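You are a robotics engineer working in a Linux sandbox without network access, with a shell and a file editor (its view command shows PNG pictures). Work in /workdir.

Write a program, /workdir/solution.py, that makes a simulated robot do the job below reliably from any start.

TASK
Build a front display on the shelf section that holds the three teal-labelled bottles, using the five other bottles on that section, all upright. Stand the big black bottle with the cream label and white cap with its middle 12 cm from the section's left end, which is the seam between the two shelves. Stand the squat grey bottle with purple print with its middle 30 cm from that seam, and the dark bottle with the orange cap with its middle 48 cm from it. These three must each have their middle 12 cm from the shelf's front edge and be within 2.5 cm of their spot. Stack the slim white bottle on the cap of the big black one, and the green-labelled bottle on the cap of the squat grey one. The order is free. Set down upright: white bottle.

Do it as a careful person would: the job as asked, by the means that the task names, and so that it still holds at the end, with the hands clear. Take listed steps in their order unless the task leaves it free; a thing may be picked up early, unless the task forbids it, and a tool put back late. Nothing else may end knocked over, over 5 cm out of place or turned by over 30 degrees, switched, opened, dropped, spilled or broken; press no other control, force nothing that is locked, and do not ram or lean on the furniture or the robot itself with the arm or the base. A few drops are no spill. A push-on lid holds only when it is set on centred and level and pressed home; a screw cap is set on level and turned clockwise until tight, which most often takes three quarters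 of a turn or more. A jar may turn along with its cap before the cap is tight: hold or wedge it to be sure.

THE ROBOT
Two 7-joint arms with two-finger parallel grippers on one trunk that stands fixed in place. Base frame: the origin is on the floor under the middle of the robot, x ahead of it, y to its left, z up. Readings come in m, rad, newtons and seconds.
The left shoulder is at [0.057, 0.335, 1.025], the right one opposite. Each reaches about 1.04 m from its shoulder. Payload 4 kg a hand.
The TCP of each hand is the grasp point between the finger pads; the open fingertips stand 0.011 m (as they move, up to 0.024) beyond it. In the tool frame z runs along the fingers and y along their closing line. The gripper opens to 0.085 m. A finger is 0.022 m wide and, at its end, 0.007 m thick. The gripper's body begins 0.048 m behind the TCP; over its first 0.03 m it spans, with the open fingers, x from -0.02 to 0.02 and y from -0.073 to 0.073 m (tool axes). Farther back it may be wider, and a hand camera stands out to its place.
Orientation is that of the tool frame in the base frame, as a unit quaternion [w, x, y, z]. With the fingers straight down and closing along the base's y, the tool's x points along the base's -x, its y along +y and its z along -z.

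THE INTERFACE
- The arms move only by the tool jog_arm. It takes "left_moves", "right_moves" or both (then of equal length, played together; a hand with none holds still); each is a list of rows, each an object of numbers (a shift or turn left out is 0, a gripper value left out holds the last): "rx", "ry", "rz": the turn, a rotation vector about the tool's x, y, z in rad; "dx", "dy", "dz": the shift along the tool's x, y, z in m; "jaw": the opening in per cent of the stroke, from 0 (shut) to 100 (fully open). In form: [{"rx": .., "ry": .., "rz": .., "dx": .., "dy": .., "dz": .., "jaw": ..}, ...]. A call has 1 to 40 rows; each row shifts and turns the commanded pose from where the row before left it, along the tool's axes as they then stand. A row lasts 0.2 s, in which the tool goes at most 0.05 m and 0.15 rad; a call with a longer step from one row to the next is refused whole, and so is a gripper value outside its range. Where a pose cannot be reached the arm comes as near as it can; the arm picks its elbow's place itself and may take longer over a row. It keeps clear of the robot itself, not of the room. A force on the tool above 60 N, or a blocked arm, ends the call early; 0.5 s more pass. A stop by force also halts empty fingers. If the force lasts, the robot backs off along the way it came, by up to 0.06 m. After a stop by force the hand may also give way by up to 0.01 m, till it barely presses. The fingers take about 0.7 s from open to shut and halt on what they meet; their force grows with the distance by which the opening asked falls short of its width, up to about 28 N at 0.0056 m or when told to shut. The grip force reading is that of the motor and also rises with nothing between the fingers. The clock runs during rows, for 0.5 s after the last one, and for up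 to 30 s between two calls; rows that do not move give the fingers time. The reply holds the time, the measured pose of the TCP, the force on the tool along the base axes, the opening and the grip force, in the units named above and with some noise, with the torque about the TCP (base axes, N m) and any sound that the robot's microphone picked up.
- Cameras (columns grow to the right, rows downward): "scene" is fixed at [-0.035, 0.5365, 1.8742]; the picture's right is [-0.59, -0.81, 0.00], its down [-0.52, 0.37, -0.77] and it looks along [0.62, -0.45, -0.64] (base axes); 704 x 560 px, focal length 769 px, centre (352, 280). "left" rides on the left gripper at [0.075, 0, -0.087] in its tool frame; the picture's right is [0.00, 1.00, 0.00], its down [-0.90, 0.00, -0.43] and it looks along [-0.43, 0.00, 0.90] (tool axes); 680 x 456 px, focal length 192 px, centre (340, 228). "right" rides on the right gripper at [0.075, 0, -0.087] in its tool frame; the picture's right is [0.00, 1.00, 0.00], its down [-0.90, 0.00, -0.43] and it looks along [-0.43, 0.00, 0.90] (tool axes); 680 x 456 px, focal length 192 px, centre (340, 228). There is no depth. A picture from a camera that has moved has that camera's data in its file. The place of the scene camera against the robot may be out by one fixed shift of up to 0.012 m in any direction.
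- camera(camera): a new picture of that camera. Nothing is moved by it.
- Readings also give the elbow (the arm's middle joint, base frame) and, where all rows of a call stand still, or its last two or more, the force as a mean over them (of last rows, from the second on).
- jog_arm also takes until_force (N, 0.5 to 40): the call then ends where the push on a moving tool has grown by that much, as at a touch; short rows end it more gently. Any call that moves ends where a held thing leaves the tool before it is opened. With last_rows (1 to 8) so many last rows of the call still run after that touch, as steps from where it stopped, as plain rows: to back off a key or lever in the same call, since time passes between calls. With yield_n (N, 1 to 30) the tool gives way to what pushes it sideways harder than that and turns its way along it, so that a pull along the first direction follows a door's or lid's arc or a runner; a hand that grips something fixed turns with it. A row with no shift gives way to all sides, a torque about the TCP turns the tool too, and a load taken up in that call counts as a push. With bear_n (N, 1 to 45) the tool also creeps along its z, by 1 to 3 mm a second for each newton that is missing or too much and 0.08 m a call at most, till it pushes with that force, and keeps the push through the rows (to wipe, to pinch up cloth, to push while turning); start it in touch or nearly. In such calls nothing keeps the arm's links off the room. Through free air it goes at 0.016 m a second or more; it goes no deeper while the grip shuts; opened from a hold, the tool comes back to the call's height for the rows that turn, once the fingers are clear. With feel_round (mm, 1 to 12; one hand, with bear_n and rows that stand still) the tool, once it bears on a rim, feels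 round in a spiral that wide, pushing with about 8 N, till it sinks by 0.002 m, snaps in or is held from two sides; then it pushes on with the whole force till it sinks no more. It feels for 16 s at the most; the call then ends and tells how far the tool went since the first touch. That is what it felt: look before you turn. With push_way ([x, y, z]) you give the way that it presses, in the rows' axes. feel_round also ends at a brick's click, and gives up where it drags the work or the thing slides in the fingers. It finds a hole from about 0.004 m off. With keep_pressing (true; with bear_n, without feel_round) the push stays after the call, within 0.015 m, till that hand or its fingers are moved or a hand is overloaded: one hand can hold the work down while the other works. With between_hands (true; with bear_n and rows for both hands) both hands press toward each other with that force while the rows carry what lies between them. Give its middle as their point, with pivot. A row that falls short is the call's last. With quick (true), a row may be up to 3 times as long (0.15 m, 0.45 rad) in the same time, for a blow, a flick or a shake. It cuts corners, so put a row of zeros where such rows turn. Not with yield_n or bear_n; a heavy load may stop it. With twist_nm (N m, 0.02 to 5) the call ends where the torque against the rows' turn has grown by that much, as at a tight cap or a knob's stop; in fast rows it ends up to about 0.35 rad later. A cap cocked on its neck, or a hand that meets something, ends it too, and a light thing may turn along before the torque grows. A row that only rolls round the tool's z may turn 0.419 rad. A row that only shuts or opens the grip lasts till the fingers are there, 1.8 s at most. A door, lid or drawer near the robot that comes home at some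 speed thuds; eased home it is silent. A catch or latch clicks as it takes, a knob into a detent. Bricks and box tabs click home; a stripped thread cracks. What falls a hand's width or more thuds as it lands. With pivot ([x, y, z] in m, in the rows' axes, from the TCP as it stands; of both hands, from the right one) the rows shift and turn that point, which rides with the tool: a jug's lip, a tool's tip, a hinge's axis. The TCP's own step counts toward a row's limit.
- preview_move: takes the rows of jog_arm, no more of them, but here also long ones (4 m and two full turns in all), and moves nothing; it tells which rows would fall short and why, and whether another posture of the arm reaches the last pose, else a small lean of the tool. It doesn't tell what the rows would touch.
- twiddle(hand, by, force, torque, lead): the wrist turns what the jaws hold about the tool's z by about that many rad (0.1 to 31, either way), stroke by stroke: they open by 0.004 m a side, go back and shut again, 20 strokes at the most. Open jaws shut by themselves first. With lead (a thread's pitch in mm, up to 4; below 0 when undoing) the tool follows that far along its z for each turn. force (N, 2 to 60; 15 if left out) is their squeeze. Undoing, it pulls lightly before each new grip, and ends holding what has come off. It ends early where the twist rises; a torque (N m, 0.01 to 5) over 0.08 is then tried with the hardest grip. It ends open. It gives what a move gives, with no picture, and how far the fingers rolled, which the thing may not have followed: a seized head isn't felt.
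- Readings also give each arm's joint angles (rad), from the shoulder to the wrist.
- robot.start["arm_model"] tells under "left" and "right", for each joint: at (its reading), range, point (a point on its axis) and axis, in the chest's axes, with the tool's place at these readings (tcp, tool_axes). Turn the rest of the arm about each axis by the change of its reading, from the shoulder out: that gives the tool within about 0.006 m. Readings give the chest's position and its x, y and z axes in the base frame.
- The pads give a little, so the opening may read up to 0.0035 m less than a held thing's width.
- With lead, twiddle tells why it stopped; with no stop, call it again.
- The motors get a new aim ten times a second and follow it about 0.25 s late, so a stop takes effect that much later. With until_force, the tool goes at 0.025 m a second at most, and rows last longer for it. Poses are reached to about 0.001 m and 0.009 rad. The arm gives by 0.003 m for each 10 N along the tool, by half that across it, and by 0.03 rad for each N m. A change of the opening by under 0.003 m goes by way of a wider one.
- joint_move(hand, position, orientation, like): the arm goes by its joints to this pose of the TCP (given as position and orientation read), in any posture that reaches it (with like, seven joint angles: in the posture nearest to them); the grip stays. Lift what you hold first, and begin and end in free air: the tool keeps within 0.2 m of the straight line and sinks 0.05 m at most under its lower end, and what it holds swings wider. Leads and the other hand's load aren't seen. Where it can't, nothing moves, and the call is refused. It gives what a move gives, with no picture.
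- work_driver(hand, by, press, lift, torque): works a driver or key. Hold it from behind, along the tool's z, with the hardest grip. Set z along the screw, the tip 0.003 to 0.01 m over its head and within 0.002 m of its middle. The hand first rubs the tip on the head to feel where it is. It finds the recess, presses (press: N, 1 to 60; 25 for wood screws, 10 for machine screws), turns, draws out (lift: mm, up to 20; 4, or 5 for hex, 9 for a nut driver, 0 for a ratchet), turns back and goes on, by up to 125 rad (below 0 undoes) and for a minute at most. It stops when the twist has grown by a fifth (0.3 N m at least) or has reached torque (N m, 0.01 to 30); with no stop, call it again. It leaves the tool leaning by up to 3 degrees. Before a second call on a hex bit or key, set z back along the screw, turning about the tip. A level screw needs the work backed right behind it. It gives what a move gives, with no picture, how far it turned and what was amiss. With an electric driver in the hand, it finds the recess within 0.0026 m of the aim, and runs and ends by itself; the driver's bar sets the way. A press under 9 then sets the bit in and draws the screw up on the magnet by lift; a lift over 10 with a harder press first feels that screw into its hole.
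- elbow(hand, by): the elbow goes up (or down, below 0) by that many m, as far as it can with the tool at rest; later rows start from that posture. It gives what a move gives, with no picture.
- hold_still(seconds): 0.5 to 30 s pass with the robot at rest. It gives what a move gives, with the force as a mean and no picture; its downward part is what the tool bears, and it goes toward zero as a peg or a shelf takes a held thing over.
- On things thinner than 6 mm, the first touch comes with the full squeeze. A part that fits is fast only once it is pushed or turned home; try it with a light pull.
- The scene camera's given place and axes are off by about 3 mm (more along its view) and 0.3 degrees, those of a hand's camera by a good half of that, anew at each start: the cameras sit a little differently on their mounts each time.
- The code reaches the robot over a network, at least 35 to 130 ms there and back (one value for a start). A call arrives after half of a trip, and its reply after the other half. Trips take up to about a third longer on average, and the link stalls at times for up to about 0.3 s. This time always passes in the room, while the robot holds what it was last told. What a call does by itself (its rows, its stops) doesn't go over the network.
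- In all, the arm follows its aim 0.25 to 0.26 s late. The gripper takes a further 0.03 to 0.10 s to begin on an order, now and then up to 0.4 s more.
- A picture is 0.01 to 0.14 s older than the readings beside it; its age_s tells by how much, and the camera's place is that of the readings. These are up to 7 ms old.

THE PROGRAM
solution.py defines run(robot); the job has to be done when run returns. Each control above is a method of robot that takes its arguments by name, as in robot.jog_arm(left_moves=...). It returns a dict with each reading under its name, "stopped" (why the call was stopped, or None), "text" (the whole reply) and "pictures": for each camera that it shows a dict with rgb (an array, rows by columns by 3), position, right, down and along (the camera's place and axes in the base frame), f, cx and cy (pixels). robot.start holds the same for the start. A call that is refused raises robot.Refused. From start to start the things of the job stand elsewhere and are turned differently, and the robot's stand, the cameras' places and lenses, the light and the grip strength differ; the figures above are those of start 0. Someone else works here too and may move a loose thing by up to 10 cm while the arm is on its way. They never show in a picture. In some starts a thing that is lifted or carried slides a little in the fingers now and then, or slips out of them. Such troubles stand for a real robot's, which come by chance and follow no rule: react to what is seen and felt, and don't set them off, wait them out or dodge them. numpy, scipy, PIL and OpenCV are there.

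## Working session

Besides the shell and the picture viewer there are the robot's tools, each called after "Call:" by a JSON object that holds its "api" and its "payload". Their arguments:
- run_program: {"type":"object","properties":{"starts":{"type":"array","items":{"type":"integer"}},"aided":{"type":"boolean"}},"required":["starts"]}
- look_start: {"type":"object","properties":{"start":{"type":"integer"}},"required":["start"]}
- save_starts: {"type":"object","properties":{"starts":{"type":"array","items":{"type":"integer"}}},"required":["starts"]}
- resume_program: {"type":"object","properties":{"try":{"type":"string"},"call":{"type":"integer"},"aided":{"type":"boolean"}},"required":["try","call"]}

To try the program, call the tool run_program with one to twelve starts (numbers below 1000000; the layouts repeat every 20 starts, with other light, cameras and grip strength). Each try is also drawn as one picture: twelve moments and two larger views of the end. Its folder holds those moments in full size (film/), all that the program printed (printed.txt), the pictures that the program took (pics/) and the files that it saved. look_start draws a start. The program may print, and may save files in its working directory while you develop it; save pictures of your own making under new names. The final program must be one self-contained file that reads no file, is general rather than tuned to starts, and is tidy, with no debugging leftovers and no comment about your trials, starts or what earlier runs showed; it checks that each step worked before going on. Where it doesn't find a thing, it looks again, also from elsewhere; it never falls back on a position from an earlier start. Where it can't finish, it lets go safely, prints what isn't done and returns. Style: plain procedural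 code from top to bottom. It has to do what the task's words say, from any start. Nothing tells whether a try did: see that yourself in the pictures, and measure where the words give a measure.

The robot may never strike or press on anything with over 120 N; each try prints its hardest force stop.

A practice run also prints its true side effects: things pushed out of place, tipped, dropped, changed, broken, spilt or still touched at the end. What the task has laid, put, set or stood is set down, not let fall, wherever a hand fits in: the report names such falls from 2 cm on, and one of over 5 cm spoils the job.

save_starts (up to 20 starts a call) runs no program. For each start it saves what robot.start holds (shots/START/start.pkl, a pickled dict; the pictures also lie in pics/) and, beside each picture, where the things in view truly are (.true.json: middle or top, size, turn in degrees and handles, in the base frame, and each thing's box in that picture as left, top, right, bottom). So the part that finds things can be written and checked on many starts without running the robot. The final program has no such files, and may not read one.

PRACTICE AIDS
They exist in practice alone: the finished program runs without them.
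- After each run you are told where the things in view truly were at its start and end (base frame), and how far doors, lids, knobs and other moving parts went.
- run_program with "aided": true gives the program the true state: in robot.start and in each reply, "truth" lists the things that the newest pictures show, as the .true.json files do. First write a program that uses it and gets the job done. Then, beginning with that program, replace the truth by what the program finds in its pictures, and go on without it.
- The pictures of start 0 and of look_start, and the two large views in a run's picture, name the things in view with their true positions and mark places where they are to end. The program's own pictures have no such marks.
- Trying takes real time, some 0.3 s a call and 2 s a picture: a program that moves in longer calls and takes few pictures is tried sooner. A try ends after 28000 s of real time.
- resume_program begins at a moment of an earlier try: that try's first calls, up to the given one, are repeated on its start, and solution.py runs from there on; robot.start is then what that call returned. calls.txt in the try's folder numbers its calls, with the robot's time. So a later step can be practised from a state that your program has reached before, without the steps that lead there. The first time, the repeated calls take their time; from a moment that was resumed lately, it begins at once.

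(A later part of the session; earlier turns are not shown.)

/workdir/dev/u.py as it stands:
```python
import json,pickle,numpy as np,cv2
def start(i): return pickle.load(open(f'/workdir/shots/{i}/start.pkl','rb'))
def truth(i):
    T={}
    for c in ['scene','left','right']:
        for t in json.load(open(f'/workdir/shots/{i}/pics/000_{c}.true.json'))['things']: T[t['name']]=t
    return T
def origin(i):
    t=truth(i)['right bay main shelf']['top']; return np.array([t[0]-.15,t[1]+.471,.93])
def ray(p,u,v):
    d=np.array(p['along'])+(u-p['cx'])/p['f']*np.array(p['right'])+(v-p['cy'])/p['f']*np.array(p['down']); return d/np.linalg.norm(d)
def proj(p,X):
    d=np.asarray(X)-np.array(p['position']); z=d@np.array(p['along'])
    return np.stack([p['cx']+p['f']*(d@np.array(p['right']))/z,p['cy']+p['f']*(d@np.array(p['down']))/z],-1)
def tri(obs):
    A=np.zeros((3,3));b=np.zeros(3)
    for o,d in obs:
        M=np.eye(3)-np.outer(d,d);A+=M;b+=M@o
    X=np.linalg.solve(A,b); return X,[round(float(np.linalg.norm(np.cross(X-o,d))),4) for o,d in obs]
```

View /workdir/pics/a.png

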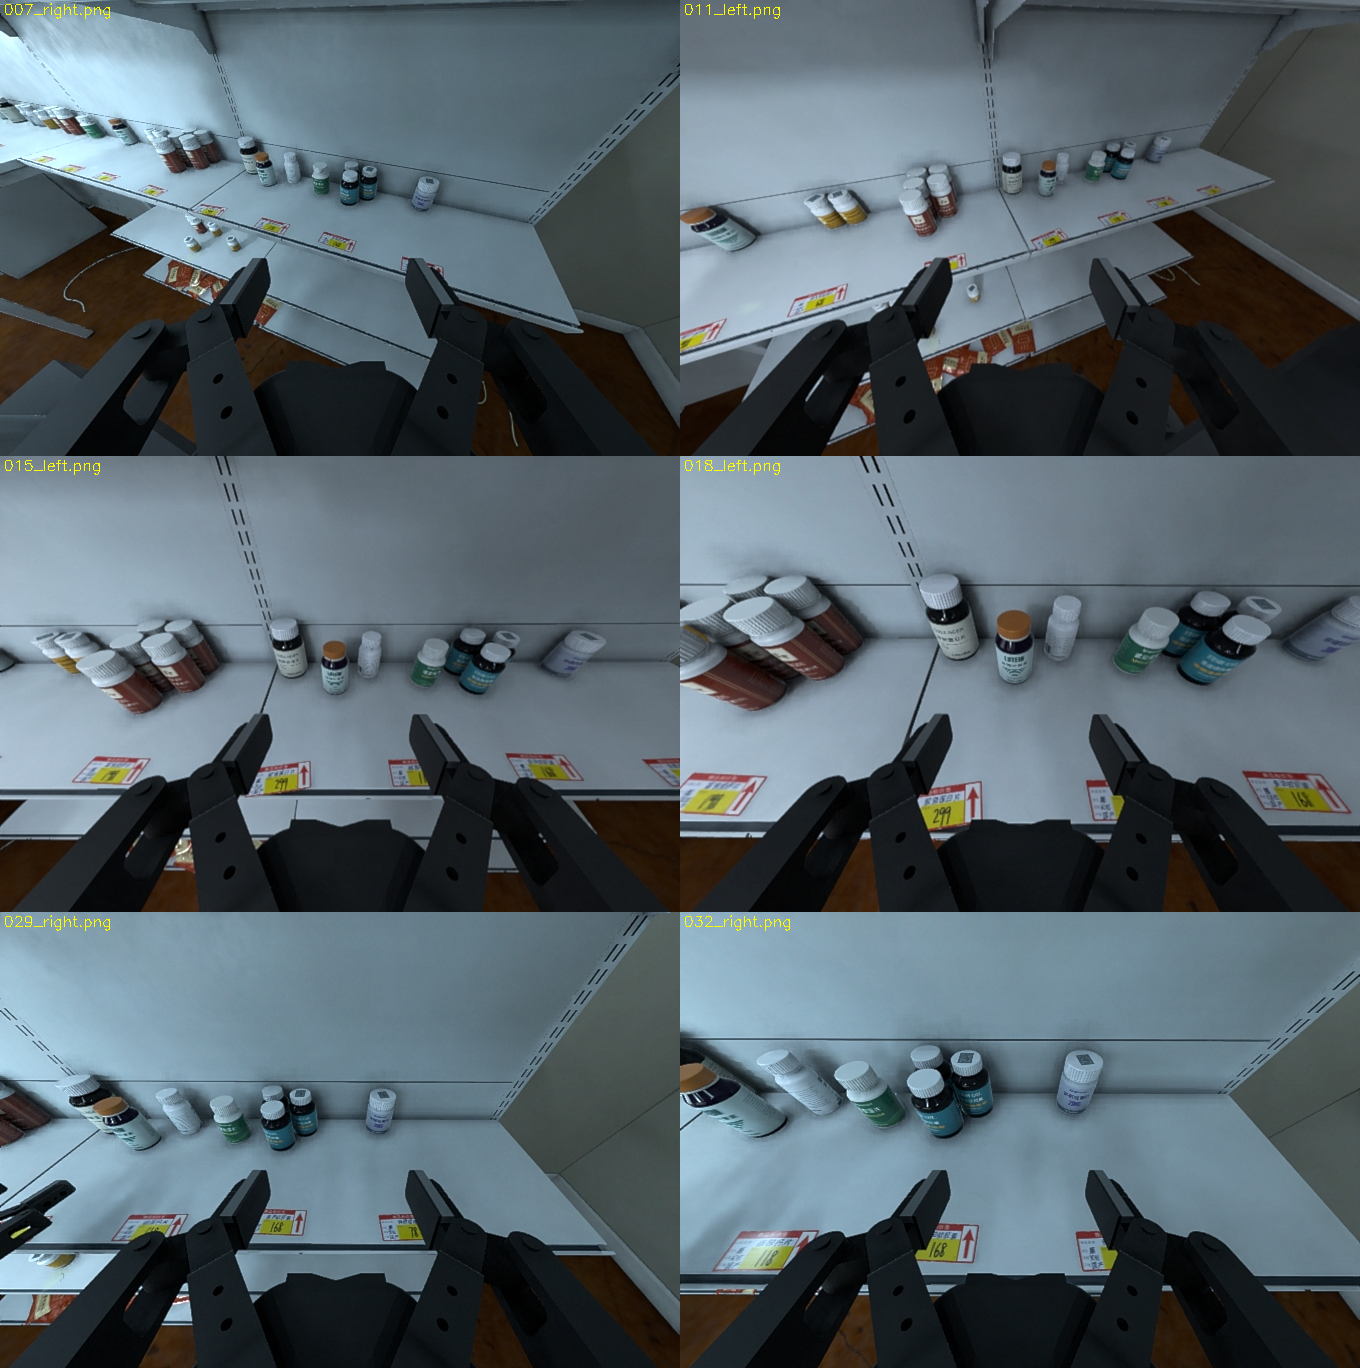

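```bash
cd /workdir/dev; cat > t2.py <<'E'
from u import *
def hand_balls(w):
    h=w/2; lead=0.013*np.sqrt(max(0,1-(w/.087)**2))-0.0025
    B=[]
    for s in (-1,1):
        for x in (-.006,.006):
            for z in (.006,-.004,-.014,-.024): B.append((x,s*(h+.004),z+lead,.006))
            B.append((x,s*(h+.010),-.034+lead,.010))
            B.append((x,s*(h+.018),-.046+lead,.012))
            B.append((x,s*(.7*h+.029),-.063+lead,.014))
            B.append((x,s*(.4*h+.036),-.082+lead,.014))
        B.append((0,s*.04,-.10,.02))
        B.append((0,s*(.5*h+.012),-.062,.018))
        for x in (-.012,.012): B.append((x,s*.018,-.088,.02))
        B.append((.056,s*.028,-.157,.022))
    B+= [(0,0,-.112,.04),(0,0,-.14,.042),(-.04,0,-.128,.02),(.082,0,-.103,.026)]
    B+= [(0,0,z,.047) for z in (-.18,-.22,-.26)]+[(0,0,-.31,.06)]
    return np.array(B)
ims=[]
for i,h in [(2,'left'),(8,'left'),(10,'left'),(15,'right'),(1,'right'),(5,'right')]:
    s=start(i);p=s['pictures']['scene'];R=np.diag([-1,1,-1.]);B=hand_balls(.085)
    X=B[:,:3]@R.T+s[h+'_position']; uv=proj(p,X); d=(X-p['position'])@p['along']; rr=B[:,3]*p['f']/d
    c=proj(p,np.array(s[h+'_position'])+[0,0,.085]); k=450/(.25*p['f']/d.mean())
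    M=np.array([[k,0,225-k*c[0]],[0,k,250-k*c[1]]]); im=cv2.warpAffine((255*(p['rgb']/180.).clip(0,1)**.55).astype(np.uint8),M,(450,500),flags=cv2.INTER_CUBIC)
    for (a,b),r in zip(uv@M[:,:2].T+M[:,2],rr*k): cv2.circle(im,(int(a),int(b)),int(r),(255,255,0),1)
    ims.append(im)
cv2.imwrite('../pics/z.png',np.vstack([np.hstack(ims[:3]),np.hstack(ims[3:])])[:,:,::-1])
E
python3 t2.py
```

```text
(no output)
```

View /workdir/pics/z.png

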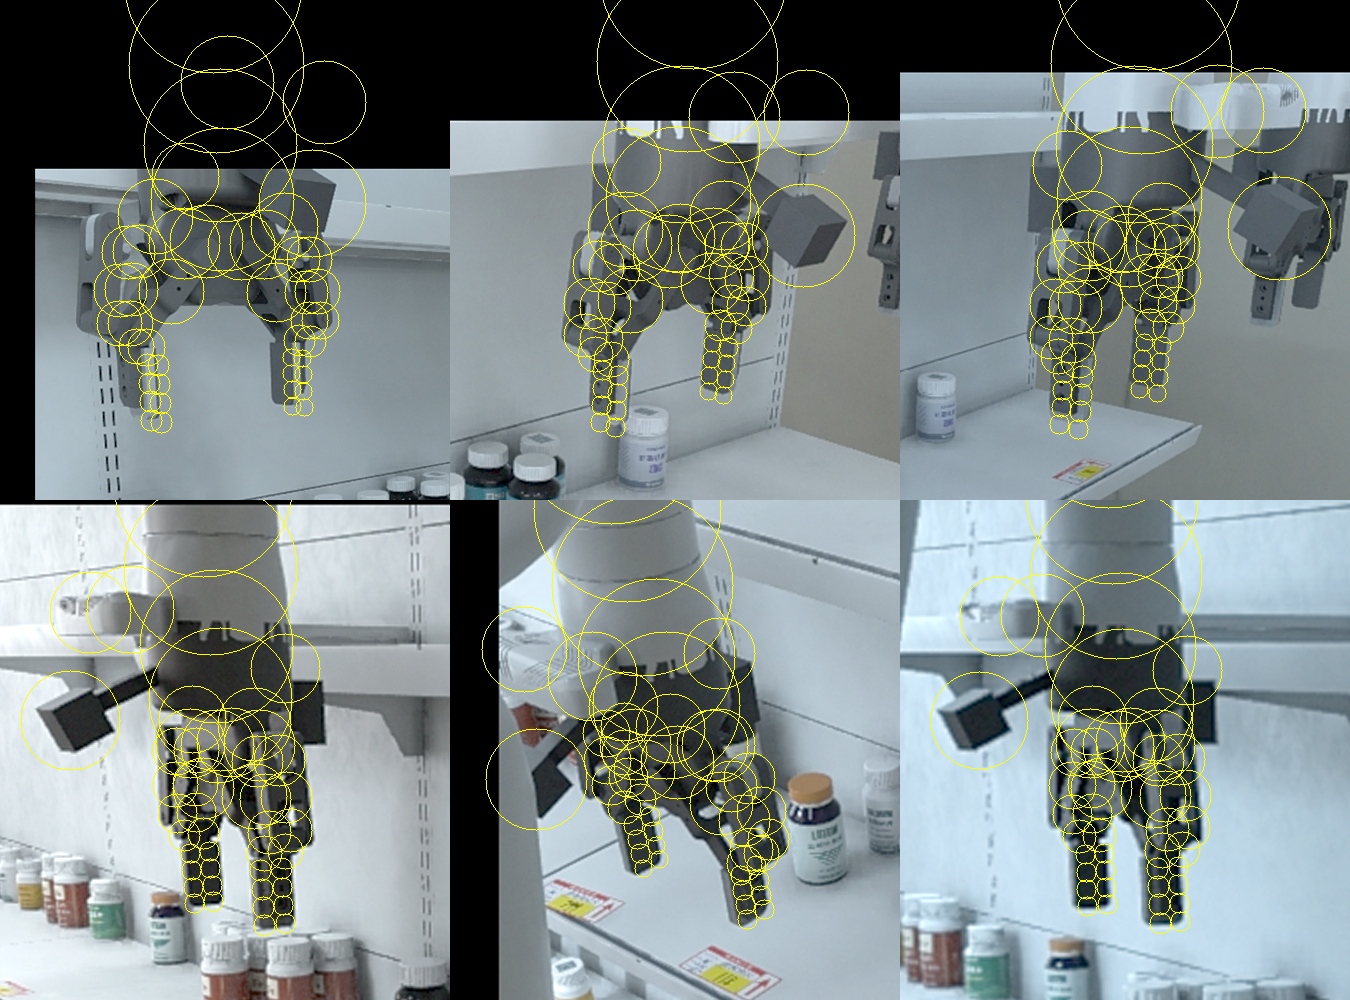

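```bash
cd /workdir; cat > solution.py <<'E'
import numpy as np, time, pickle, json
from scipy.spatial.transform import Rotation as Rot
np.set_printoptions(precision=4,suppress=True,linewidth=200)
def quat_R(q): return Rot.from_quat([q[1],q[2],q[3],q[0]]).as_matrix()
def tool(yaw,pitch):
    yaw,pitch=np.radians(yaw),np.radians(pitch)
    z=np.array([np.cos(yaw)*np.cos(pitch),np.sin(yaw)*np.cos(pitch),-np.sin(pitch)])
    y=np.array([np.sin(yaw),-np.cos(yaw),0]); return np.column_stack([np.cross(y,z),y,z])
def rows(p,R,p1,R1,step=.03,turn=.1):
    rv=Rot.from_matrix(R.T@R1).as_rotvec(); d=np.array(p1)-p
    n=int(max(2,np.ceil(1.5*np.linalg.norm(d)/step),np.ceil(1.5*np.linalg.norm(rv)/turn))); out=[]
    t=np.linspace(0,1,n+1); f=np.diff(t*t*(3-2*t))
    for k in f:
        s=R.T@d*k; out.append(dict(dx=float(s[0]),dy=float(s[1]),dz=float(s[2]),rx=float(rv[0]*k),ry=float(rv[1]*k),rz=float(rv[2]*k))); R=R@Rot.from_rotvec(rv*k).as_matrix()
    return out
def hand_balls(w):
    h=w/2; lead=0.013*np.sqrt(max(0,1-(w/.087)**2))-0.0025
    B=[]
    for s in (-1,1):
        for x in (-.006,.006):
            for z in (.006,-.004,-.014,-.024): B.append((x,s*(h+.006),z+lead,.006))
            B.append((x,s*(h+.010),-.034+lead,.010))
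            B.append((x,s*(h+.018),-.046+lead,.012))
            B.append((x,s*(.7*h+.029),-.063+lead,.014))
            B.append((x,s*(.4*h+.038),-.082+lead,.014))
        B.append((0,s*.04,-.09,.02))
        for x in (-.012,.012): B.append((x,s*.018,-.088,.02))
        B.append((.056,s*.028,-.157,.022))
    B+= [(0,0,-.112,.04),(0,0,-.14,.042),(-.04,0,-.11,.02),(.082,0,-.103,.026)]
    B+= [(0,0,z,.047) for z in (-.18,-.22,-.26)]+[(0,0,-.31,.06)]
    return np.array(B)
NAMES={'collagen bottle':'C','zinc bottle':'Z','lutein bottle':'L','calcium bottle':'W','spirulina bottle':'G'}
SZ={'C':(.031,.118),'Z':(.027,.088),'L':(.0255,.101),'W':(.0225,.095),'G':(.026,.092),'T':(.0275,.094)}
def run(robot):
    S=dict(r=robot.start,pos={},tilt={},n=0,log=[])
    t=[t for t in robot.start['truth'] if 'shelf' in t['name']][0]['top']; O=np.array([t[0]-.15,t[1]+.471,.93])
    for i,p in enumerate([(.211,-.43),(.267,-.416),(.254,-.475)]): S['pos']['T%d'%i]=np.array([*p,.045])
    cmd={h:(np.array(robot.start[h+'_position'])-O,quat_R(robot.start[h+'_orientation'])) for h in ('left','right')}
    def upd(r):
        for t in r['truth']:
            if t['name'] in NAMES and t['centre'][1]<O[1]+.2:
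                S['pos'][NAMES[t['name']]]=np.array(t['centre'])-O; S['tilt'][NAMES[t['name']]]=t['tilt']
    upd(robot.start)
    def pose(h): return np.array(S['r'][h+'_position'])-O,quat_R(S['r'][h+'_orientation'])
    def jog(h,rr,tag,**kw):
        for i in range(0,len(rr),40):
            r=S['r']=robot.jog_arm(**{h+'_moves':rr[i:i+40]},**kw); upd(r)
            if r['stopped']: break
        p,R=pose(h); b=S.get('b')
        extra=[l for l in r['text'].split('\n') if not l.startswith(('left','right','chest','time'))]
        print(f"{r['time_s']:6.1f} {tag:8s}{h[0]} err",((p-cmd[h][0])*1000).round(1),'F',r[h+'_wrist_force'],'w',r[h+'_gripper_width'],r[h+'_grasp_force'],'q',np.round(r[h+'_joint angles'],1),'el',np.round(r[h+'_elbow'],2),(b,((S['pos'][b]-p)*1000).round(),S['tilt'][b]) if b else '',extra or '')
        if r['stopped']: cmd[h]=pose(h)
        return r
    def go(h,p,R,tag='',step=.035,jaw=None,**kw):
        rr=rows(*cmd[h],p,R,step)+([{},{}] if not kw else []); cmd[h]=(np.array(p),R)
        if jaw is not None: rr[0]['jaw']=jaw
        return jog(h,rr,tag,**kw)
    def look(h,tag):
        r=robot.camera(camera=h); old=dict(S['pos']); upd(r)
        for k in old:
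            if np.linalg.norm(old[k]-S['pos'][k])>.003: print('      look: moved',k,old[k],S['pos'][k],S['tilt'][k],'rel',((S['pos'][k]-pose(h)[0])*1000).round())
        S['log'].append(dict(tag=tag,hand=h,b=S.get('b'),pic=r['pictures'][h],truth=r['truth'],O=O,read={k:v for k,v in S['r'].items() if k not in('pictures','truth')}))
    SH={'left':np.array([.06,.33,1.025])-O,'right':np.array([.06,-.33,1.025])-O}
    def clear(h,b,p,R,w,skip=()):
        B=hand_balls(w); c=1
        for back in (0,.03,.06):
            q=p-back*R[:,2]; X=B[:,:3]@R.T+q
            d=np.linalg.norm(q-.31*R[:,2]-SH[h])
            c=min(c,(d-.26)/2,(.715-d)/2,(X[:,2]-B[:,3]).min()+.01,(.3-X[:,0]-B[:,3]).min()+.015,(np.hypot(np.maximum(0,-X[:,0]),np.maximum(0,.405-X[:,2]))-B[:,3]).min()/2)
            for k,o in S['pos'].items():
                if k==b or k in skip: continue
                r,H=SZ[k[0]]; H=H/2+o[2]
                c=min(c,(np.hypot(np.maximum(0,np.linalg.norm(X[:,:2]-o[:2],axis=1)-r),np.maximum(0,X[:,2]-H))-B[:,3]).min())
        return c
    home={'right':(np.array([.31,-.40,1.2])-O,tool(25,45)),'left':(np.array([.31,.52,1.2])-O,tool(-25,45))}
    home={'right':(np.array([.32,-.42,1.2])-O,tool(35,25)),'left':(np.array([.32,.5,1.2])-O,tool(-35,25))}
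    for h in home:
        p,R=cmd[h]; go(h,[.25-O[0],p[1],p[2]],R,'back')
        p,R=cmd[h]; cmd[h]=(p,R@Rot.from_rotvec([0,0,np.pi]).as_matrix()); jog(h,[dict(rz=np.pi/8*np.sign(S['r'][h+'_joint angles'][6]))]*8,'roll')
        go(h,*home[h],'home',.048); look(h,'home')
    S['h']=None
    def transfer(b,goal,base=None):
        S['b']=b; hg=.055 if b=='C' else .047; w=min(.085,2*SZ[b][0]+.028)
        for att in range(4):
            src=np.array([*S['pos'][b][:2],hg]); dst=np.array(goal)+[0,0,hg]; best=None
            for h in SH:
                for pit in (25,35,45):
                    f=lambda p:max((min(.025,clear(h,b,p,tool(y,pit),w,[base]if p is dst else []))-abs(y)*1e-4,y) for y in range(-60,61,5))
                    a,c=f(src),f(dst); s=a[0]+c[0]-pit*1e-4
                    if best is None or s>best[0]: best=(s,h,pit,a,c)
            print('PLAN',b,best); _,h,pit,(_,y0),(_,y1)=best
            if S['h'] not in (None,h): go(S['h'],*home[S['h']],'home',.048)
            S['h']=h; R0,R1=tool(y0,pit),tool(y1,pit); f0=tool(y0,0)[:,2]
            p=src-.2*R0[:,2]; p[2]=.19; p[0]=min(p[0],0.0)
            go(h,p,R0,'stage',.048,jaw=w/.00085); look(h,'stage')
            if np.linalg.norm(S['pos'][b][:2]-src[:2])>.004: continue
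            go(h,src-.07*R0[:,2],R0,'pre'); look(h,'pre')
            if np.linalg.norm(S['pos'][b][:2]-src[:2])>.004: go(h,p,R0,'stage'); continue
            go(h,src,R0,'in',.02); look(h,'in')
            if np.linalg.norm(S['pos'][b][:2]-src[:2])>.004: go(h,src-.07*R0[:,2],R0,'pre'); go(h,p,R0,'stage'); continue
            jog(h,[dict(jaw=0),{},{}],'shut'); look(h,'shut')
            up=np.array([0,0,.02]); way=[(src+up,R0)]
            q=src+up-f0*(src[0]-.05)/f0[0] if b=='Z' else src+up-f0*max(0,src[0]-.13)/f0[0]
            if base: way+=[(np.array([*src[:2],dst[2]+.02]),R0)]
            else: way+=[(q,R0),(np.array([q[0],dst[1],q[2]]),R1)]
            way+=[(dst+up,R1)]; lost=False
            for p_,R_ in way:
                r=go(h,p_,R_,'carry'); look(h,'carry')
                if r['stopped'] or r[h+'_gripper_width']<.02: lost=True; break
            if not lost:
                go(h,dst-[0,0,.01],R1,'down',.003,until_force=3); jog(h,[{},{},{}],'rest'); look(h,'down')
            jog(h,[dict(jaw=w/.00085),{},{}],'open'); look(h,'open')
            p,R=cmd[h]; go(h,p-.07*R[:,2],R,'out',.02); look(h,'out')
            p=p-.14*R[:,2]; p[0]=min(p[0],0.0); p[2]=max(p[2],.19); go(h,p,R,'stage'); look(h,'after')
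            print('RESULT',b,S['pos'][b],S['tilt'][b],'lost' if lost else '')
            if not lost or S['tilt'][b]>10: return
    try:
        transfer('L',(.12,-.48,0)); transfer('C',(.12,-.12,0)); transfer('W',(*S['pos']['C'][:2],.118),'C')
        transfer('G',(.19,-.215,0)); transfer('Z',(.12,-.3,0)); transfer('G',(*S['pos']['Z'][:2],.088),'Z')
    finally:
        for l in S['log']: l['pic']={k:v for k,v in l['pic'].items() if k!='rgb'}
        pickle.dump(S['log'],open('log.pkl','wb'))
    print('end')
E
```

```text
(no output)
```

Call:
{"api": "run_program", "payload": {"starts": [0,2], "aided": true}}

```text
start 0: the program ran to its end; ended at 420 s after 355 calls; force stops 0; side effects: none; picture: runs/003_start0/film.png
truly, at the start (base frame, m): collagen bottle middle [0.823, 0.307, 0.987], turned -98.0 degrees; right bay main shelf top [0.71, -0.121, 0.93], turned -90.0 degrees; zinc bottle middle [0.82, -0.29, 0.972], turned -100.0 degrees; lutein bottle middle [0.77, 0.21, 0.979], turned -90.0 degrees; calcium bottle middle [0.815, 0.138, 0.976], turned 49.0 degrees; spirulina bottle middle [0.79, 0.02, 0.974], turned -90.0 degrees; price card middle [0.602, -0.105, 0.93], turned -92.0 degrees; price card middle [0.593, 0.08, 0.93], turned -89.0 degrees; price card middle [0.597, 0.542, 0.93], turned -92.0 degrees; price card middle [0.595, -0.31, 0.93], turned -88.0 degrees
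truly, at the end (base frame, m): collagen bottle middle [0.823, 0.307, 0.987], turned -98.0 degrees; right bay main shelf top [0.71, -0.121, 0.93], turned -90.0 degrees; zinc bottle middle [0.68, 0.05, 0.972], turned -100.0 degrees; lutein bottle middle [0.77, 0.21, 0.979], turned -90.0 degrees; calcium bottle middle [0.815, 0.138, 0.976], turned 49.0 degrees; spirulina bottle middle [0.79, 0.02, 0.974], turned -90.0 degrees; price card middle [0.595, -0.31, 0.93], turned -88.0 degrees
.]), 0) 
 393.8 shut    l err [-923.6  345.  -131.2] F [-1.2, -0.4, -0.2] w 0.0002 22.8 q [-0.4 -0.2  3.   2.5 -0.4  0.6 -0.9] el [-0.03  0.31  1.44] ('G', array([ 924., -345.,  128.]), 0) 
 395.3 carry   l err [-923.4  327.7 -141. ] F [0.4, -0.8, -0.4] w 0.0002 22.1 q [-0.4 -0.2  3.1  2.5 -0.3  0.6 -0.9] el [-0.02  0.31  1.44] ('G', array([ 923., -328.,  118.]), 0) 
 397.2 open    l err [-923.4  327.7 -141. ] F [0.2, 0.1, -0.7] w 0.0807 0.0 q [-0.4 -0.2  3.1  2.5 -0.3  0.6 -0.9] el [-0.02  0.31  1.44] ('G', array([ 923., -328.,  118.]), 0) 
 399.5 out     l err [-893.5  276.7 -122.8] F [-0.1, 0.8, 0.2] w 0.0807 0.0 q [-0.7 -0.   2.8  2.4 -0.2  1.  -1. ] el [0.05 0.34 1.44] ('G', array([ 928., -312.,   50.]), 0) 
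 402.5 stage   l err [-820.8  260.9  -26.1] F [0.7, -0.4, 0.6] w 0.0807 0.1 q [-0.8 -0.1  2.5  1.7 -0.2  1.5 -1.4] el [0.03 0.32 1.45] ('G', array([1051., -331., -120.]), 0) 
RESULT G [ 0.23  -0.33   0.044] 0 lost
PLAN G (np.float64(0.019411828864192463), 'left', 45, (np.float64(-0.001088171135807536), -45), (0.025, 0))
 404.1 stage   l err [-800.   243.9   -6.3] F [-0.4, 0.2, 0.3] w 0.0807 0.1 q [-0.9  0.   2.5  1.7 -0.2  1.6 -1.4] el [0.05 0.35 1.45] ('G', array([1030., -344., -140.]), 0) 
 407.2 pre     l err [-892.2  294.2 -112.3] F [-0.2, 0.5, 0.0] w 0.0807 0.0 q [-1.  -0.   2.5  2.4 -0.3  0.9 -1. ] el [0.05 0.34 1.44] ('G', array([ 927., -329.,   60.]), 0) 
 409.7 in      l err [-922.2  345.1 -130.8] F [0.3, -1.2, 0.5] w 0.0807 0.1 q [-0.4 -0.2  3.1  2.5 -0.4  0.6 -0.9] el [-0.03  0.31  1.44] ('G', array([ 922., -345.,  128.]), 0) 
 411.6 shut    l err [-922.3  345.  -130.7] F [-0.4, 0.4, -0.3] w 0.0 20.3 q [-0.4 -0.2  3.1  2.5 -0.4  0.6 -0.9] el [-0.03  0.31  1.44] ('G', array([ 922., -345.,  128.]), 0) 
 413.1 carry   l err [-922.8  326.5 -142.3] F [-0.1, 0.0, 0.8] w 0.0 19.9 q [-0.5 -0.2  3.   2.5 -0.3  0.6 -0.9] el [-0.02  0.31  1.44] ('G', array([ 923., -326.,  119.]), 0) 
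 415.0 open    l err [-922.7  326.6 -142.3] F [0.1, 0.3, -1.1] w 0.0801 0.2 q [-0.5 -0.2  3.   2.5 -0.3  0.6 -0.9] el [-0.02  0.31  1.44] ('G', array([ 923., -327.,  119.]), 0) 
 417.2 out     l err [-892.8  274.8 -123. ] F [-0.3, -0.3, 0.2] w 0.0801 0.0 q [-0.8  0.   2.8  2.4 -0.2  1.  -1. ] el [0.05 0.34 1.45] ('G', array([ 928., -310.,   50.]), 0) 
 420.3 stage   l err [-820.4  259.9  -25. ] F [-0.2, -0.2, -0.1] w 0.0801 0.1 q [-0.8 -0.1  2.5  1.7 -0.2  1.5 -1.4] el [0.03 0.32 1.44] ('G', array([1050., -330., -121.]), 0) 
RESULT G [ 0.23  -0.33   0.044] 0 lost
end

start 2: the program ran to its end; ended at 413 s after 394 calls; force stops 2, the hardest at 74 N; side effects: pressed on high shelf right with the arm or base; picture: runs/003_start2/film.png
truly, at the start (base frame, m): collagen bottle middle [0.673, 0.457, 0.987], turned -98.0 degrees; right bay main shelf top [0.56, 0.03, 0.93], turned -90.0 degrees; zinc bottle middle [0.67, -0.14, 0.972], turned -100.0 degrees; lutein bottle middle [0.617, 0.318, 0.979], turned 114.0 degrees; calcium bottle middle [0.655, 0.234, 0.976], turned -92.0 degrees; spirulina bottle middle [0.64, 0.17, 0.974], turned -90.0 degrees; price card middle [0.446, 0.692, 0.93], turned -92.0 degrees; price card middle [0.445, -0.16, 0.93], turned -88.0 degrees; bottle cap middle [0.573, 0.728, 1.032], turned -95.0 degrees; price card middle [0.435, 0.438, 0.93], turned -82.0 degrees; bottle cap middle [0.67, -0.14, 1.009], turned -100.0 degrees; iron bottle middle [0.573, 0.728, 0.985], turned -95.0 degrees; bottle cap middle [0.625, 0.668, 1.032], turned -90.0 degrees
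truly, at the end (base frame, m): collagen bottle middle [0.673, 0.457, 0.987], turned -98.0 degrees; right bay main shelf top [0.56, 0.03, 0.93], turned -90.0 degrees; zinc bottle middle [0.67, -0.14, 0.972], turned -100.0 degrees; lutein bottle middle [0.617, 0.318, 0.979], turned 114.0 degrees; calcium bottle middle [0.655, 0.234, 0.976], turned -92.0 degrees; spirulina bottle middle [0.64, 0.17, 0.974], turned -90.0 degrees; price card middle [0.435, 0.438, 0.93], turned -82.0 degrees; price card middle [0.446, 0.692, 0.93], turned -92.0 degrees; price card middle [0.445, -0.16, 0.93], turned -88.0 degrees; price card middle [0.443, 0.231, 0.93], turned -89.0 degrees; bottle cap middle [0.573, 0.728, 1.032], turned -95.0 degrees; iron bottle middle [0.573, 0.728, 0.985], turned -95.0 degrees; bottle cap middle [0.617, 0.318, 1.024], turned 114.0 degrees; bottle cap middle [0.625, 0.668, 1.032], turned -90.0 degrees; iron bottle middle [0.625, 0.668, 0.985], turned -90.0 degrees; bottle cap middle [0.673, 0.457, 1.036], turned -98.0 degrees
runk or arm so far: 392 N', 'stops so far: 115, the hardest at 74 N', 'stopped in row 1 (left hand): the arm was blocked (upper arm on something outside); the commanded pose is now the measured one']
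 404.4 shut    l err [-0.2  0.  -0.3] F [-0.1, -0.2, 0.0] w 0.0001 16.7 q [-0.   0.8  2.4  2.5 -1.   2.  -3. ] el [0.38 0.35 1.3 ] ('G', array([ 326., -330.,  -39.]), 0) ['the left upper arm leant on something, up to 297 N', 'hardest press of base, trunk or arm so far: 392 N', 'stops so far: 116, the hardest at 74 N', 'stopped in row 1 (left hand): the arm was blocked (upper arm on something outside); the commanded pose is now the measured one']
 406.0 carry   l err [-325.9  329.9   15.9] F [0.1, 0.1, 0.2] w 0.0001 16.2 q [-0.   0.8  2.4  2.5 -1.   2.  -3. ] el [0.38 0.35 1.3 ] ('G', array([ 326., -330.,  -39.]), 0) ['the left upper arm leant on something, up to 277 N', 'hardest press of base, trunk or arm so far: 392 N', 'stops so far: 117, the hardest at 74 N', 'stopped in row 1 (left hand): the arm was blocked (upper arm on something outside); the commanded pose is now the measured one']
 408.8 open    l err [-0.5  0.6  0.6] F [0.0, 0.1, -0.4] w 0.0802 0.0 q [-0.   0.8  2.4  2.5 -1.   2.  -3. ] el [0.38 0.35 1.3 ] ('G', array([ 326., -330.,  -40.]), 0) ['the left upper arm leant on something, up to 291 N', 'hardest press of base, trunk or arm so far: 392 N', 'stops so far: 118, the hardest at 74 N', 'stopped in row 1 (left hand): the arm was blocked (upper arm on something outside); the commanded pose is now the measured one']
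 410.4 out     l err [ 50.9   4.4 -48.2] F [0.9, 0.1, 0.4] w 0.0802 0.0 q [-0.   0.8  2.4  2.5 -1.   2.  -3. ] el [0.38 0.35 1.3 ] ('G', array([ 326., -330.,  -39.]), 0) ['the left upper arm leant on something, up to 289 N', 'hardest press of base, trunk or arm so far: 392 N', 'stops so far: 119, the hardest at 74 N', 'stopped in row 1 (left hand): the arm was blocked (upper arm on something outside); the commanded pose is now the measured one']
 412.1 stage   l err [ 101.7    8.8 -106.7] F [1.1, -0.1, -0.3] w 0.0802 0.1 q [-0.   0.8  2.4  2.5 -1.   2.  -3. ] el [0.38 0.35 1.3 ] ('G', array([ 326., -330.,  -39.]), 0) ['the left upper arm leant on something, up to 284 N', 'hardest press of base, trunk or arm so far: 392 N', 'stops so far: 120, the hardest at 74 N', 'stopped in row 1 (left hand): the arm was blocked (upper arm on something outside); the commanded pose is now the measured one']
RESULT G [ 0.23  -0.331  0.044] 0 lost
end
```

```bash
cd /workdir; ls runs runs/003*; cut -c1-330 runs/003*/printed.txt | head -70
```

```text
runs:
002_start0
003_start0
003_start2

runs/003_start0:
calls.txt
film
film.png
log.pkl
pics
printed.txt
solution.py

runs/003_start2:
calls.txt
film
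film.png
log.pkl
pics
printed.txt
solution.py
   2.0 back    r err [-1.4 -0.1  0.1] F [0.9, -0.2, 0.7] w 0.0852 0.1 q [ 0.7  0.  -0.2  1.3  0.   1.8  2.2] el [ 0.07 -0.33  1.45]  
   5.9 roll    r err [-0.7  0.5 -0.8] F [-0.3, -0.2, -0.3] w 0.0852 0.0 q [ 0.7  0.  -0.2  1.3 -0.   1.8 -0.9] el [ 0.07 -0.33  1.45]  
  10.9 home    r err [-0.4  0.2  0.7] F [0.0, 0.1, 0.2] w 0.0852 0.1 q [ 1.  -1.3  0.6  2.1  0.5  1.1  0.2] el [-0.15 -0.67  1.15]  
  12.6 back    l err [-0.8  0.7 -0.1] F [-0.3, 0.1, 1.0] w 0.085 0.1 q [-0.6  0.   0.4  1.3 -0.   1.8 -2.2] el [0.07 0.35 1.44]  
  16.4 roll    l err [ 0.3 -0.4 -0.7] F [0.1, -0.5, 0.6] w 0.085 0.1 q [ 0.2  0.5  2.1  1.3 -0.5  2.1 -3.1] el [0.28 0.31 1.39]  
  18.0 home    l err [-78.8  81.4  13.7] F [-0.7, -0.9, 0.4] w 0.085 0.2 q [ 0.2  0.5  2.   1.3 -0.5  2.  -3.1] el [0.26 0.31 1.4 ]  
PLAN L (0.0455, 'left', 25, (0.023, -20), (0.025, 0))
  21.4 stage   l err [-374.3  227.2 -231.7] F [0.3, 0.8, -0.1] w 0.0788 0.1 q [ 0.1  0.5  1.9  2.5 -0.8  1.1 -2.4] el [0.28 0.32 1.38] ('L', array([ 584., -289.,   91.]), 0) 
  24.8 pre     l err [-516.7  274.1 -140.7] F [0.3, -0.6, -0.1] w 0.0788 0.1 q [-0.8  0.1  0.5  2.5 -0.5  0.6 -3.1] el [0.09 0.37 1.44] ('L', array([ 576., -296.,  113.]), 0) 
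  25.9 in      l err [-576.6  296.  -115.3] F [0.2, 1.2, 0.0] w 0.0788 0.1 q [-0.9  0.1  0.3  2.5 -0.5  0.5 -3.1] el [0.09 0.38 1.44] ('L', array([ 577., -296.,  117.]), 0) 
  27.8 shut    l err [-575.8  296.5 -115.4] F [0.3, -0.5, 1.0] w 0.0 22.9 q [-0.9  0.1  0.3  2.5 -0.6  0.5 -3.1] el [0.09 0.38 1.44] ('L', array([ 576., -296.,  117.]), 0) 
  28.6 carry   l err [-575.9  293.6 -132.6] F [0.0, 0.4, -0.2] w 0.0 22.7 q [-0.9  0.1  0.3  2.5 -0.5  0.5 -3.1] el [0.08 0.38 1.44] ('L', array([ 576., -294.,  115.]), 0) 
  30.5 open    l err [-575.9  293.5 -132.7] F [-1.4, 0.1, 0.1] w 0.079 0.1 q [-0.9  0.1  0.3  2.5 -0.5  0.5 -3.1] el [0.08 0.38 1.44] ('L', array([ 576., -294.,  115.]), 0) 
  33.6 out     l err [-531.4  276.3  -94.8] F [0.6, -0.5, -0.7] w 0.079 0.0 q [ 0.4  0.3  2.1  2.4 -0.5  1.1 -2.8] el [0.19 0.29 1.43] ('L', array([ 591., -298.,   47.]), 0) 
  36.3 stage   l err [-446.1  238.9  -23. ] F [0.2, -0.6, -0.5] w 0.079 0.1 q [ 0.5  0.5  2.7  2.  -0.3  1.7 -2.6] el [0.24 0.26 1.4 ] ('L', array([ 656., -282., -118.]), 0) 
RESULT L [ 0.21  -0.14   0.049] 0 lost
PLAN L (0.0455, 'left', 25, (0.023, -20), (0.025, 0))
  37.9 stage   l err [-430.7  225.   -13.8] F [0.6, -0.2, 0.2] w 0.079 0.1 q [ 0.5  0.5  2.6  2.  -0.4  1.8 -2.6] el [0.24 0.26 1.4 ] ('L', array([ 641., -287., -127.]), 0) 
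  40.8 pre     l err [-530.2  292.   -83.8] F [-0.6, 0.8, 0.2] w 0.079 0.0 q [ 0.2  0.4  1.9  2.4 -0.6  1.1 -2.7] el [0.22 0.31 1.41] ('L', array([ 590., -314.,   56.]), 0) 
  43.0 in      l err [-576.   310.3 -122.1] F [0.1, 0.6, -0.3] w 0.079 0.0 q [-0.2  0.5  1.4  2.5 -0.9  0.9 -2.5] el [0.25 0.38 1.4 ] ('L', array([ 576., -310.,  124.]), 0) 
  44.9 shut    l err [-575.9  310.3 -122. ] F [0.7, -0.2, -0.6] w 0.0 17.7 q [-0.2  0.5  1.4  2.5 -0.9  0.9 -2.5] el [0.25 0.38 1.4 ] ('L', array([ 576., -310.,  124.]), 0) 
  46.8 carry   l err [-575.   294.  -131.8] F [0.3, -0.6, -0.3] w 0.0 17.2 q [-0.8  0.1  0.5  2.5 -0.6  0.6 -3.1] el [0.09 0.37 1.44] ('L', array([ 575., -294.,  114.]), 0) 
  48.7 open    l err [-575.   293.9 -131.9] F [-0.5, -0.1, -1.0] w 0.0796 0.1 q [-0.8  0.1  0.5  2.5 -0.6  0.6 -3.1] el [0.09 0.37 1.44] ('L', array([ 575., -294.,  114.]), 0) 
  51.8 out     l err [-531.9  275.8  -94. ] F [0.5, -0.2, 0.7] w 0.0796 0.0 q [ 0.4  0.3  2.1  2.4 -0.5  1.1 -2.8] el [0.19 0.29 1.42] ('L', array([ 592., -298.,   46.]), 0) 
  54.5 stage   l err [-446.3  238.5  -23.5] F [0.3, 0.2, 0.1] w 0.0796 0.1 q [ 0.5  0.5  2.7  2.  -0.3  1.7 -2.6] el [0.23 0.26 1.4 ] ('L', array([ 656., -282., -118.]), 0) 
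RESULT L [ 0.21  -0.14   0.049] 0 lost
PLAN L (0.0455, 'left', 25, (0.023, -20), (0.025, 0))
  56.1 stage   l err [-430.6  224.1  -13.8] F [0.3, -0.8, 0.6] w 0.0796 0.0 q [ 0.5  0.5  2.6  2.  -0.4  1.8 -2.6] el [0.24 0.25 1.4 ] ('L', array([ 641., -286., -127.]), 0) 
  58.9 pre     l err [-531.1  293.5  -84.2] F [-0.4, 0.9, -0.4] w 0.0796 0.1 q [ 0.2  0.4  1.9  2.4 -0.6  1.1 -2.7] el [0.21 0.32 1.42] ('L', array([ 591., -315.,   57.]), 0) 
  61.2 in      l err [-575.4  310.2 -123. ] F [0.4, 0.7, -0.7] w 0.0796 0.0 q [-0.2  0.5  1.4  2.5 -0.9  0.9 -2.5] el [0.24 0.38 1.4 ] ('L', array([ 575., -310.,  125.]), 0) 
  63.1 shut    l err [-575.4  310.3 -123. ] F [0.0, -0.3, 0.4] w 0.0 20.3 q [-0.2  0.5  1.4  2.5 -0.9  0.9 -2.5] el [0.24 0.38 1.4 ] ('L', array([ 575., -310.,  125.]), 0) 
  66.4 carry   l err [-575.   293.7 -134.2] F [0.4, 0.2, -1.0] w 0.0 20.6 q [-0.9  0.1  0.4  2.5 -0.5  0.6 -3.1] el [0.09 0.37 1.44] ('L', array([ 575., -294.,  116.]), 0) 
  68.3 open    l err [-575.   293.8 -134.2] F [0.3, -0.4, 0.4] w 0.0792 0.1 q [-0.9  0.1  0.4  2.5 -0.5  0.6 -3.1] el [0.09 0.37 1.44] ('L', array([ 575., -294.,  116.]), 0) 
  71.5 out     l err [-531.   275.2  -94.8] F [-0.6, 0.7, -0.6] w 0.0792 0.1 q [ 0.5  0.3  2.1  2.4 -0.5  1.1 -2.8] el [0.18 0.29 1.43] ('L', array([ 591., -297.,   47.]), 0) 
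  74.1 stage   l err [-445.9  238.1  -22.7] F [1.4, 0.1, -0.1] w 0.0792 0.1 q [ 0.5  0.5  2.7  2.  -0.3  1.7 -2.6] el [0.23 0.25 1.4 ] ('L', array([ 656., -282., -118.]), 0) 
RESULT L [ 0.21  -0.14   0.049] 0 lost
PLAN L (0.0455, 'left', 25, (0.023, -20), (0.025, 0))
  75.7 stage   l err [-430.7  224.8  -13.1] F [0.4, -0.6, 0.1] w 0.0792 0.0 q [ 0.5  0.5  2.6  2.  -0.4  1.8 -2.7] el [0.24 0.26 1.4 ] ('L', array([ 641., -287., -128.]), 0) 
  78.6 pre     l err [-530.   293.6  -84. ] F [-0.8, 0.5, -0.3] w 0.0792 0.1 q [ 0.2  0.3  1.9  2.4 -0.6  1.1 -2.7] el [0.21 0.31 1.42] ('L', array([ 590., -315.,   56.]), 0) 
  80.9 in      l err [-575.1  311.2 -122.3] F [-0.2, -0.2, -0.3] w 0.0792 0.1 q [-0.2  0.4  1.4  2.5 -0.9  0.9 -2.5] el [0.24 0.38 1.4 ] ('L', array([ 575., -311.,  124.]), 0) 
  82.8 shut    l err [-575.   311.3 -122.2] F [0.3, -0.2, 1.2] w 0.0001 22.2 q [-0.2  0.4  1.4  2.5 -0.9  0.9 -2.5] el [0.24 0.38 1.4 ] ('L', array([ 575., -311.,  124.]), 0) 
  85.8 carry   l err [-574.7  293.3 -131.9] F [0.7, 0.8, -0.5] w 0.0001 23.1 q [-0.8  0.1  0.5  2.5 -0.5  0.6 -3.1] el [0.1  0.38 1.44] ('L', array([ 575., -293.,  114.]), 0) 
  87.9 open    l err [-574.7  293.3 -132. ] F [0.4, 0.0, -0.7] w 0.0791 0.1 q [-0.8  0.1  0.5  2.5 -0.5  0.6 -3.1] el [0.1  0.38 1.44] ('L', array([ 575., -293.,  114.]), 0) 
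  91.0 out     l err [-531.4  275.1  -94. ] F [-0.1, 0.0, -1.1] w 0.0791 0.0 q [ 0.4  0.3  2.1  2.4 -0.5  1.1 -2.8] el [0.19 0.29 1.42] ('L', array([ 591., -297.,   46.]), 0) 
  93.7 stage   l err [-446.5  240.7  -21.6] F [0.6, -0.9, 0.8] w 0.0791 0.0 q [ 0.5  0.5  2.7  2.  -0.3  1.7 -2.6] el [0.23 0.26 1.4 ] ('L', array([ 657., -284., -119.]), 0) 
RESULT L [ 0.21  -0.14   0.049] 0 lost
PLAN C (np.float64(0.03805357033400694), 'left', 25, (np.float64(0.015553570334006945), -25), (0.025, 0))
  95.9 stage   l err [-338.   143.7   42.1] F [0.1, -0.7, 0.4] w 0.0852 0.1 q [ 0.4  0.5  2.3  1.7 -0.5  1.9 -2.9] el [0.26 0.26 1.39] ('C', array([ 601., -220., -175.]), 0) 
  99.2 pre     l err [-470.5  189.4  -78.1] F [1.0, 0.5, -0.3] w 0.0852 0.0 q [ 0.3  0.8  1.9  2.2 -0.9  1.5 -2.8] el [0.37 0.26 1.3 ] ('C', array([ 528., -216.,   50.]), 0) 
 101.4 in      l err [-518.9  211.9 -119.1] F [0.0, 0.0, -0.4] w 0.0852 0.0 q [ 0.2  0.9  1.7  2.3 -1.1  1.4 -2.7] el [0.4  0.27 1.27] ('C', array([ 519., -212.,  121.]), 0) 
 103.5 shut    l err [-518.8  211.9 -119. ] F [0.3, -0.1, -1.1] w 0.0 22.2 q [ 0.2  0.9  1.7  2.3 -1.1  1.4 -2.7] el [0.4  0.27 1.26] ('C', array([ 519., -212.,  121.]), 0) 
 105.1 carry   l err [-517.8  193.1 -129. ] F [0.2, 0.6, -0.1] w 0.0 21.7 q [ 0.3  0.9  1.8  2.3 -1.   1.4 -2.7] el [0.39 0.25 1.27] ('C', array([ 518., -193.,  111.]), 0) 
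 107.2 open    l err [-517.9  193.2 -129.1] F [-0.7, -0.7, -0.4] w 0.0853 0.0 q [ 0.3  0.9  1.8  2.3 -1.   1.4 -2.7] el [0.39 0.25 1.27] ('C', array([ 518., -193.,  111.]), 0) 
 109.5 out     l err [-470.6  171.1  -88.8] F [0.6, -0.2, -1.0] w 0.0853 0.1 q [ 0.4  0.8  2.   2.2 -0.9  1.5 -2.8] el [0.36 0.24 1.31] ('C', array([ 528., -198.,   41.]), 0) 
 112.5 stage   l err [-357.2  161.3   29.3] F [0.2, -0.4, -0.8] w 0.0853 0.1 q [ 0.4  0.5  2.4  1.7 -0.5  1.9 -2.9] el [0.27 0.26 1.38] ('C', array([ 620., -215., -162.]), 0) 
RESULT C [ 0.263 -0.043  0.057] 0 lost
PLAN C (np.float64(0.03805357033400694), 'left', 25, (np.float64(0.015553570334006945), -25), (0.025, 0))
 114.1 stage   l err [-337.7  144.    40.1] F [-0.6, -0.1, -0.2] w 0.0853 0.0 q [ 0.4  0.5  2.3  1.7 -0.5  2.  -2.9] el [0.27 0.26 1.39] ('C', array([ 601., -221., -173.]), 0) 
 117.4 pre     l err [-470.1  189.3  -77.9] F [0.3, 0.2, 0.1] w 0.0853 0.0 q [ 0.3  0.8  1.9  2.2 -0.9  1.5 -2.8] el [0.37 0.26 1.31] ('C', array([ 528., -216.,   50.]), 0) 
 119.7 in      l err [-518.3  210.7 -119.4] F [0.3, 0.0, 0.1] w 0.0853 0.1 q [ 0.2  0.9  1.7  2.3 -1.1  1.4 -2.7] el [0.39 0.27 1.27] ('C', array([ 518., -211.,  121.]), 0) 
 121.8 shut    l err [-518.3  210.7 -119.3] F [-0.2, 0.4, 0.4] w 0.0 22.7 q [ 0.2  0.9  1.7  2.3 -1.1  1.4 -2.7] el [0.39 0.27 1.27] ('C', array([ 518., -211.,  121.]), 0) 
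 123.3 carry   l err [-517.9  193.4 -128.7] F [0.4, 0.2, -0.6] w 0.0 22.4 q [ 0.3  0.9  1.8  2.3 -1.   1.4 -2.7] el [0.38 0.25 1.28] ('C', array([ 518., -193.,  111.]), 0) 
 125.3 open    l err [-518.   193.5 -128.7] F [-0.2, 0.7, -0.7] w 0.0852 0.1 q [ 0.3  0.9  1.8  2.3 -1.   1.4 -2.7] el [0.38 0.25 1.28] ('C', array([ 518., -193.,  111.]), 0) 
 127.6 out     l err [-470.5  171.8  -89.2] F [-0.5, -0.3, -0.4] w 0.0852 0.0 q [ 0.4  0.8  2.   2.2 -0.9  1.5 -2.8] el [0.35 0.23 1.31] ('C', array([ 528., -199.,   42.]), 0) 
 130.7 stage   l err [-358.4  160.7   29.9] F [-0.4, 0.4, -0.9] w 0.0852 0.1 q [ 0.4  0.5  2.4  1.7 -0.5  1.9 -2.9] el [0.26 0.25 1.39] ('C', array([ 621., -214., -163.]), 0) 
RESULT C [ 0.263 -0.043  0.057] 0 lost
PLAN C (np.float64(0.03805357033400694), 'left', 25, (np.float64(0.015553570334006945), -25), (0.025, 0))
 132.3 stage   l err [-338.   144.1   40.7] F [-0.2, 0.5, -0.2] w 0.0852 0.0 q [ 0.4  0.5  2.3  1.7 -0.5  1.9 -2.9] el [0.26 0.26 1.39] ('C', array([ 601., -221., -174.]), 0) 
 135.5 pre     l err [-469.3  188.4  -78.9] F [0.7, 0.4, 0.1] w 0.0852 0.1 q [ 0.3  0.9  1.9  2.2 -0.9  1.5 -2.8] el [0.37 0.26 1.3 ] ('C', array([ 527., -215.,   51.]), 0) 
 137.8 in      l err [-518.3  211.1 -118. ] F [0.4, -0.4, 0.3] w 0.0852 0.0 q [ 0.2  1.   1.8  2.3 -1.1  1.4 -2.7] el [0.4  0.27 1.26] ('C', array([ 518., -211.,  120.]), 0) 
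```

```bash
cd /workdir; python3 - <<'E'
s=open('solution.py').read()
s=s.replace("np.pi/8*np.sign(S['r'][h+'_joint angles'][6])","np.pi/8")
s=s.replace("        if r['stopped']: cmd[h]=pose(h)\n","        if r['stopped']: cmd[h]=pose(h)\n        if np.linalg.norm(p-cmd[h][0])>.015 or 'blocked' in r['text']: raise RuntimeError('short')\n")
s=s.replace("r=go(h,p_,R_,'carry'); look(h,'carry')","r=go(h,p_,R_,'carry')")
s=s.replace("            if not lost:\n","            look(h,'carry')\n            if not lost:\n")
s=s.replace("; look(h,'open')","").replace("; look(h,'down')","")
s=s.replace("    print('end')","    print('end'+' '*2000)")
s=s.replace("    finally:","    except RuntimeError as e: print(e)\n    finally:")
open('solution.py','w').write(s)
E
```

```text
(no output)
```

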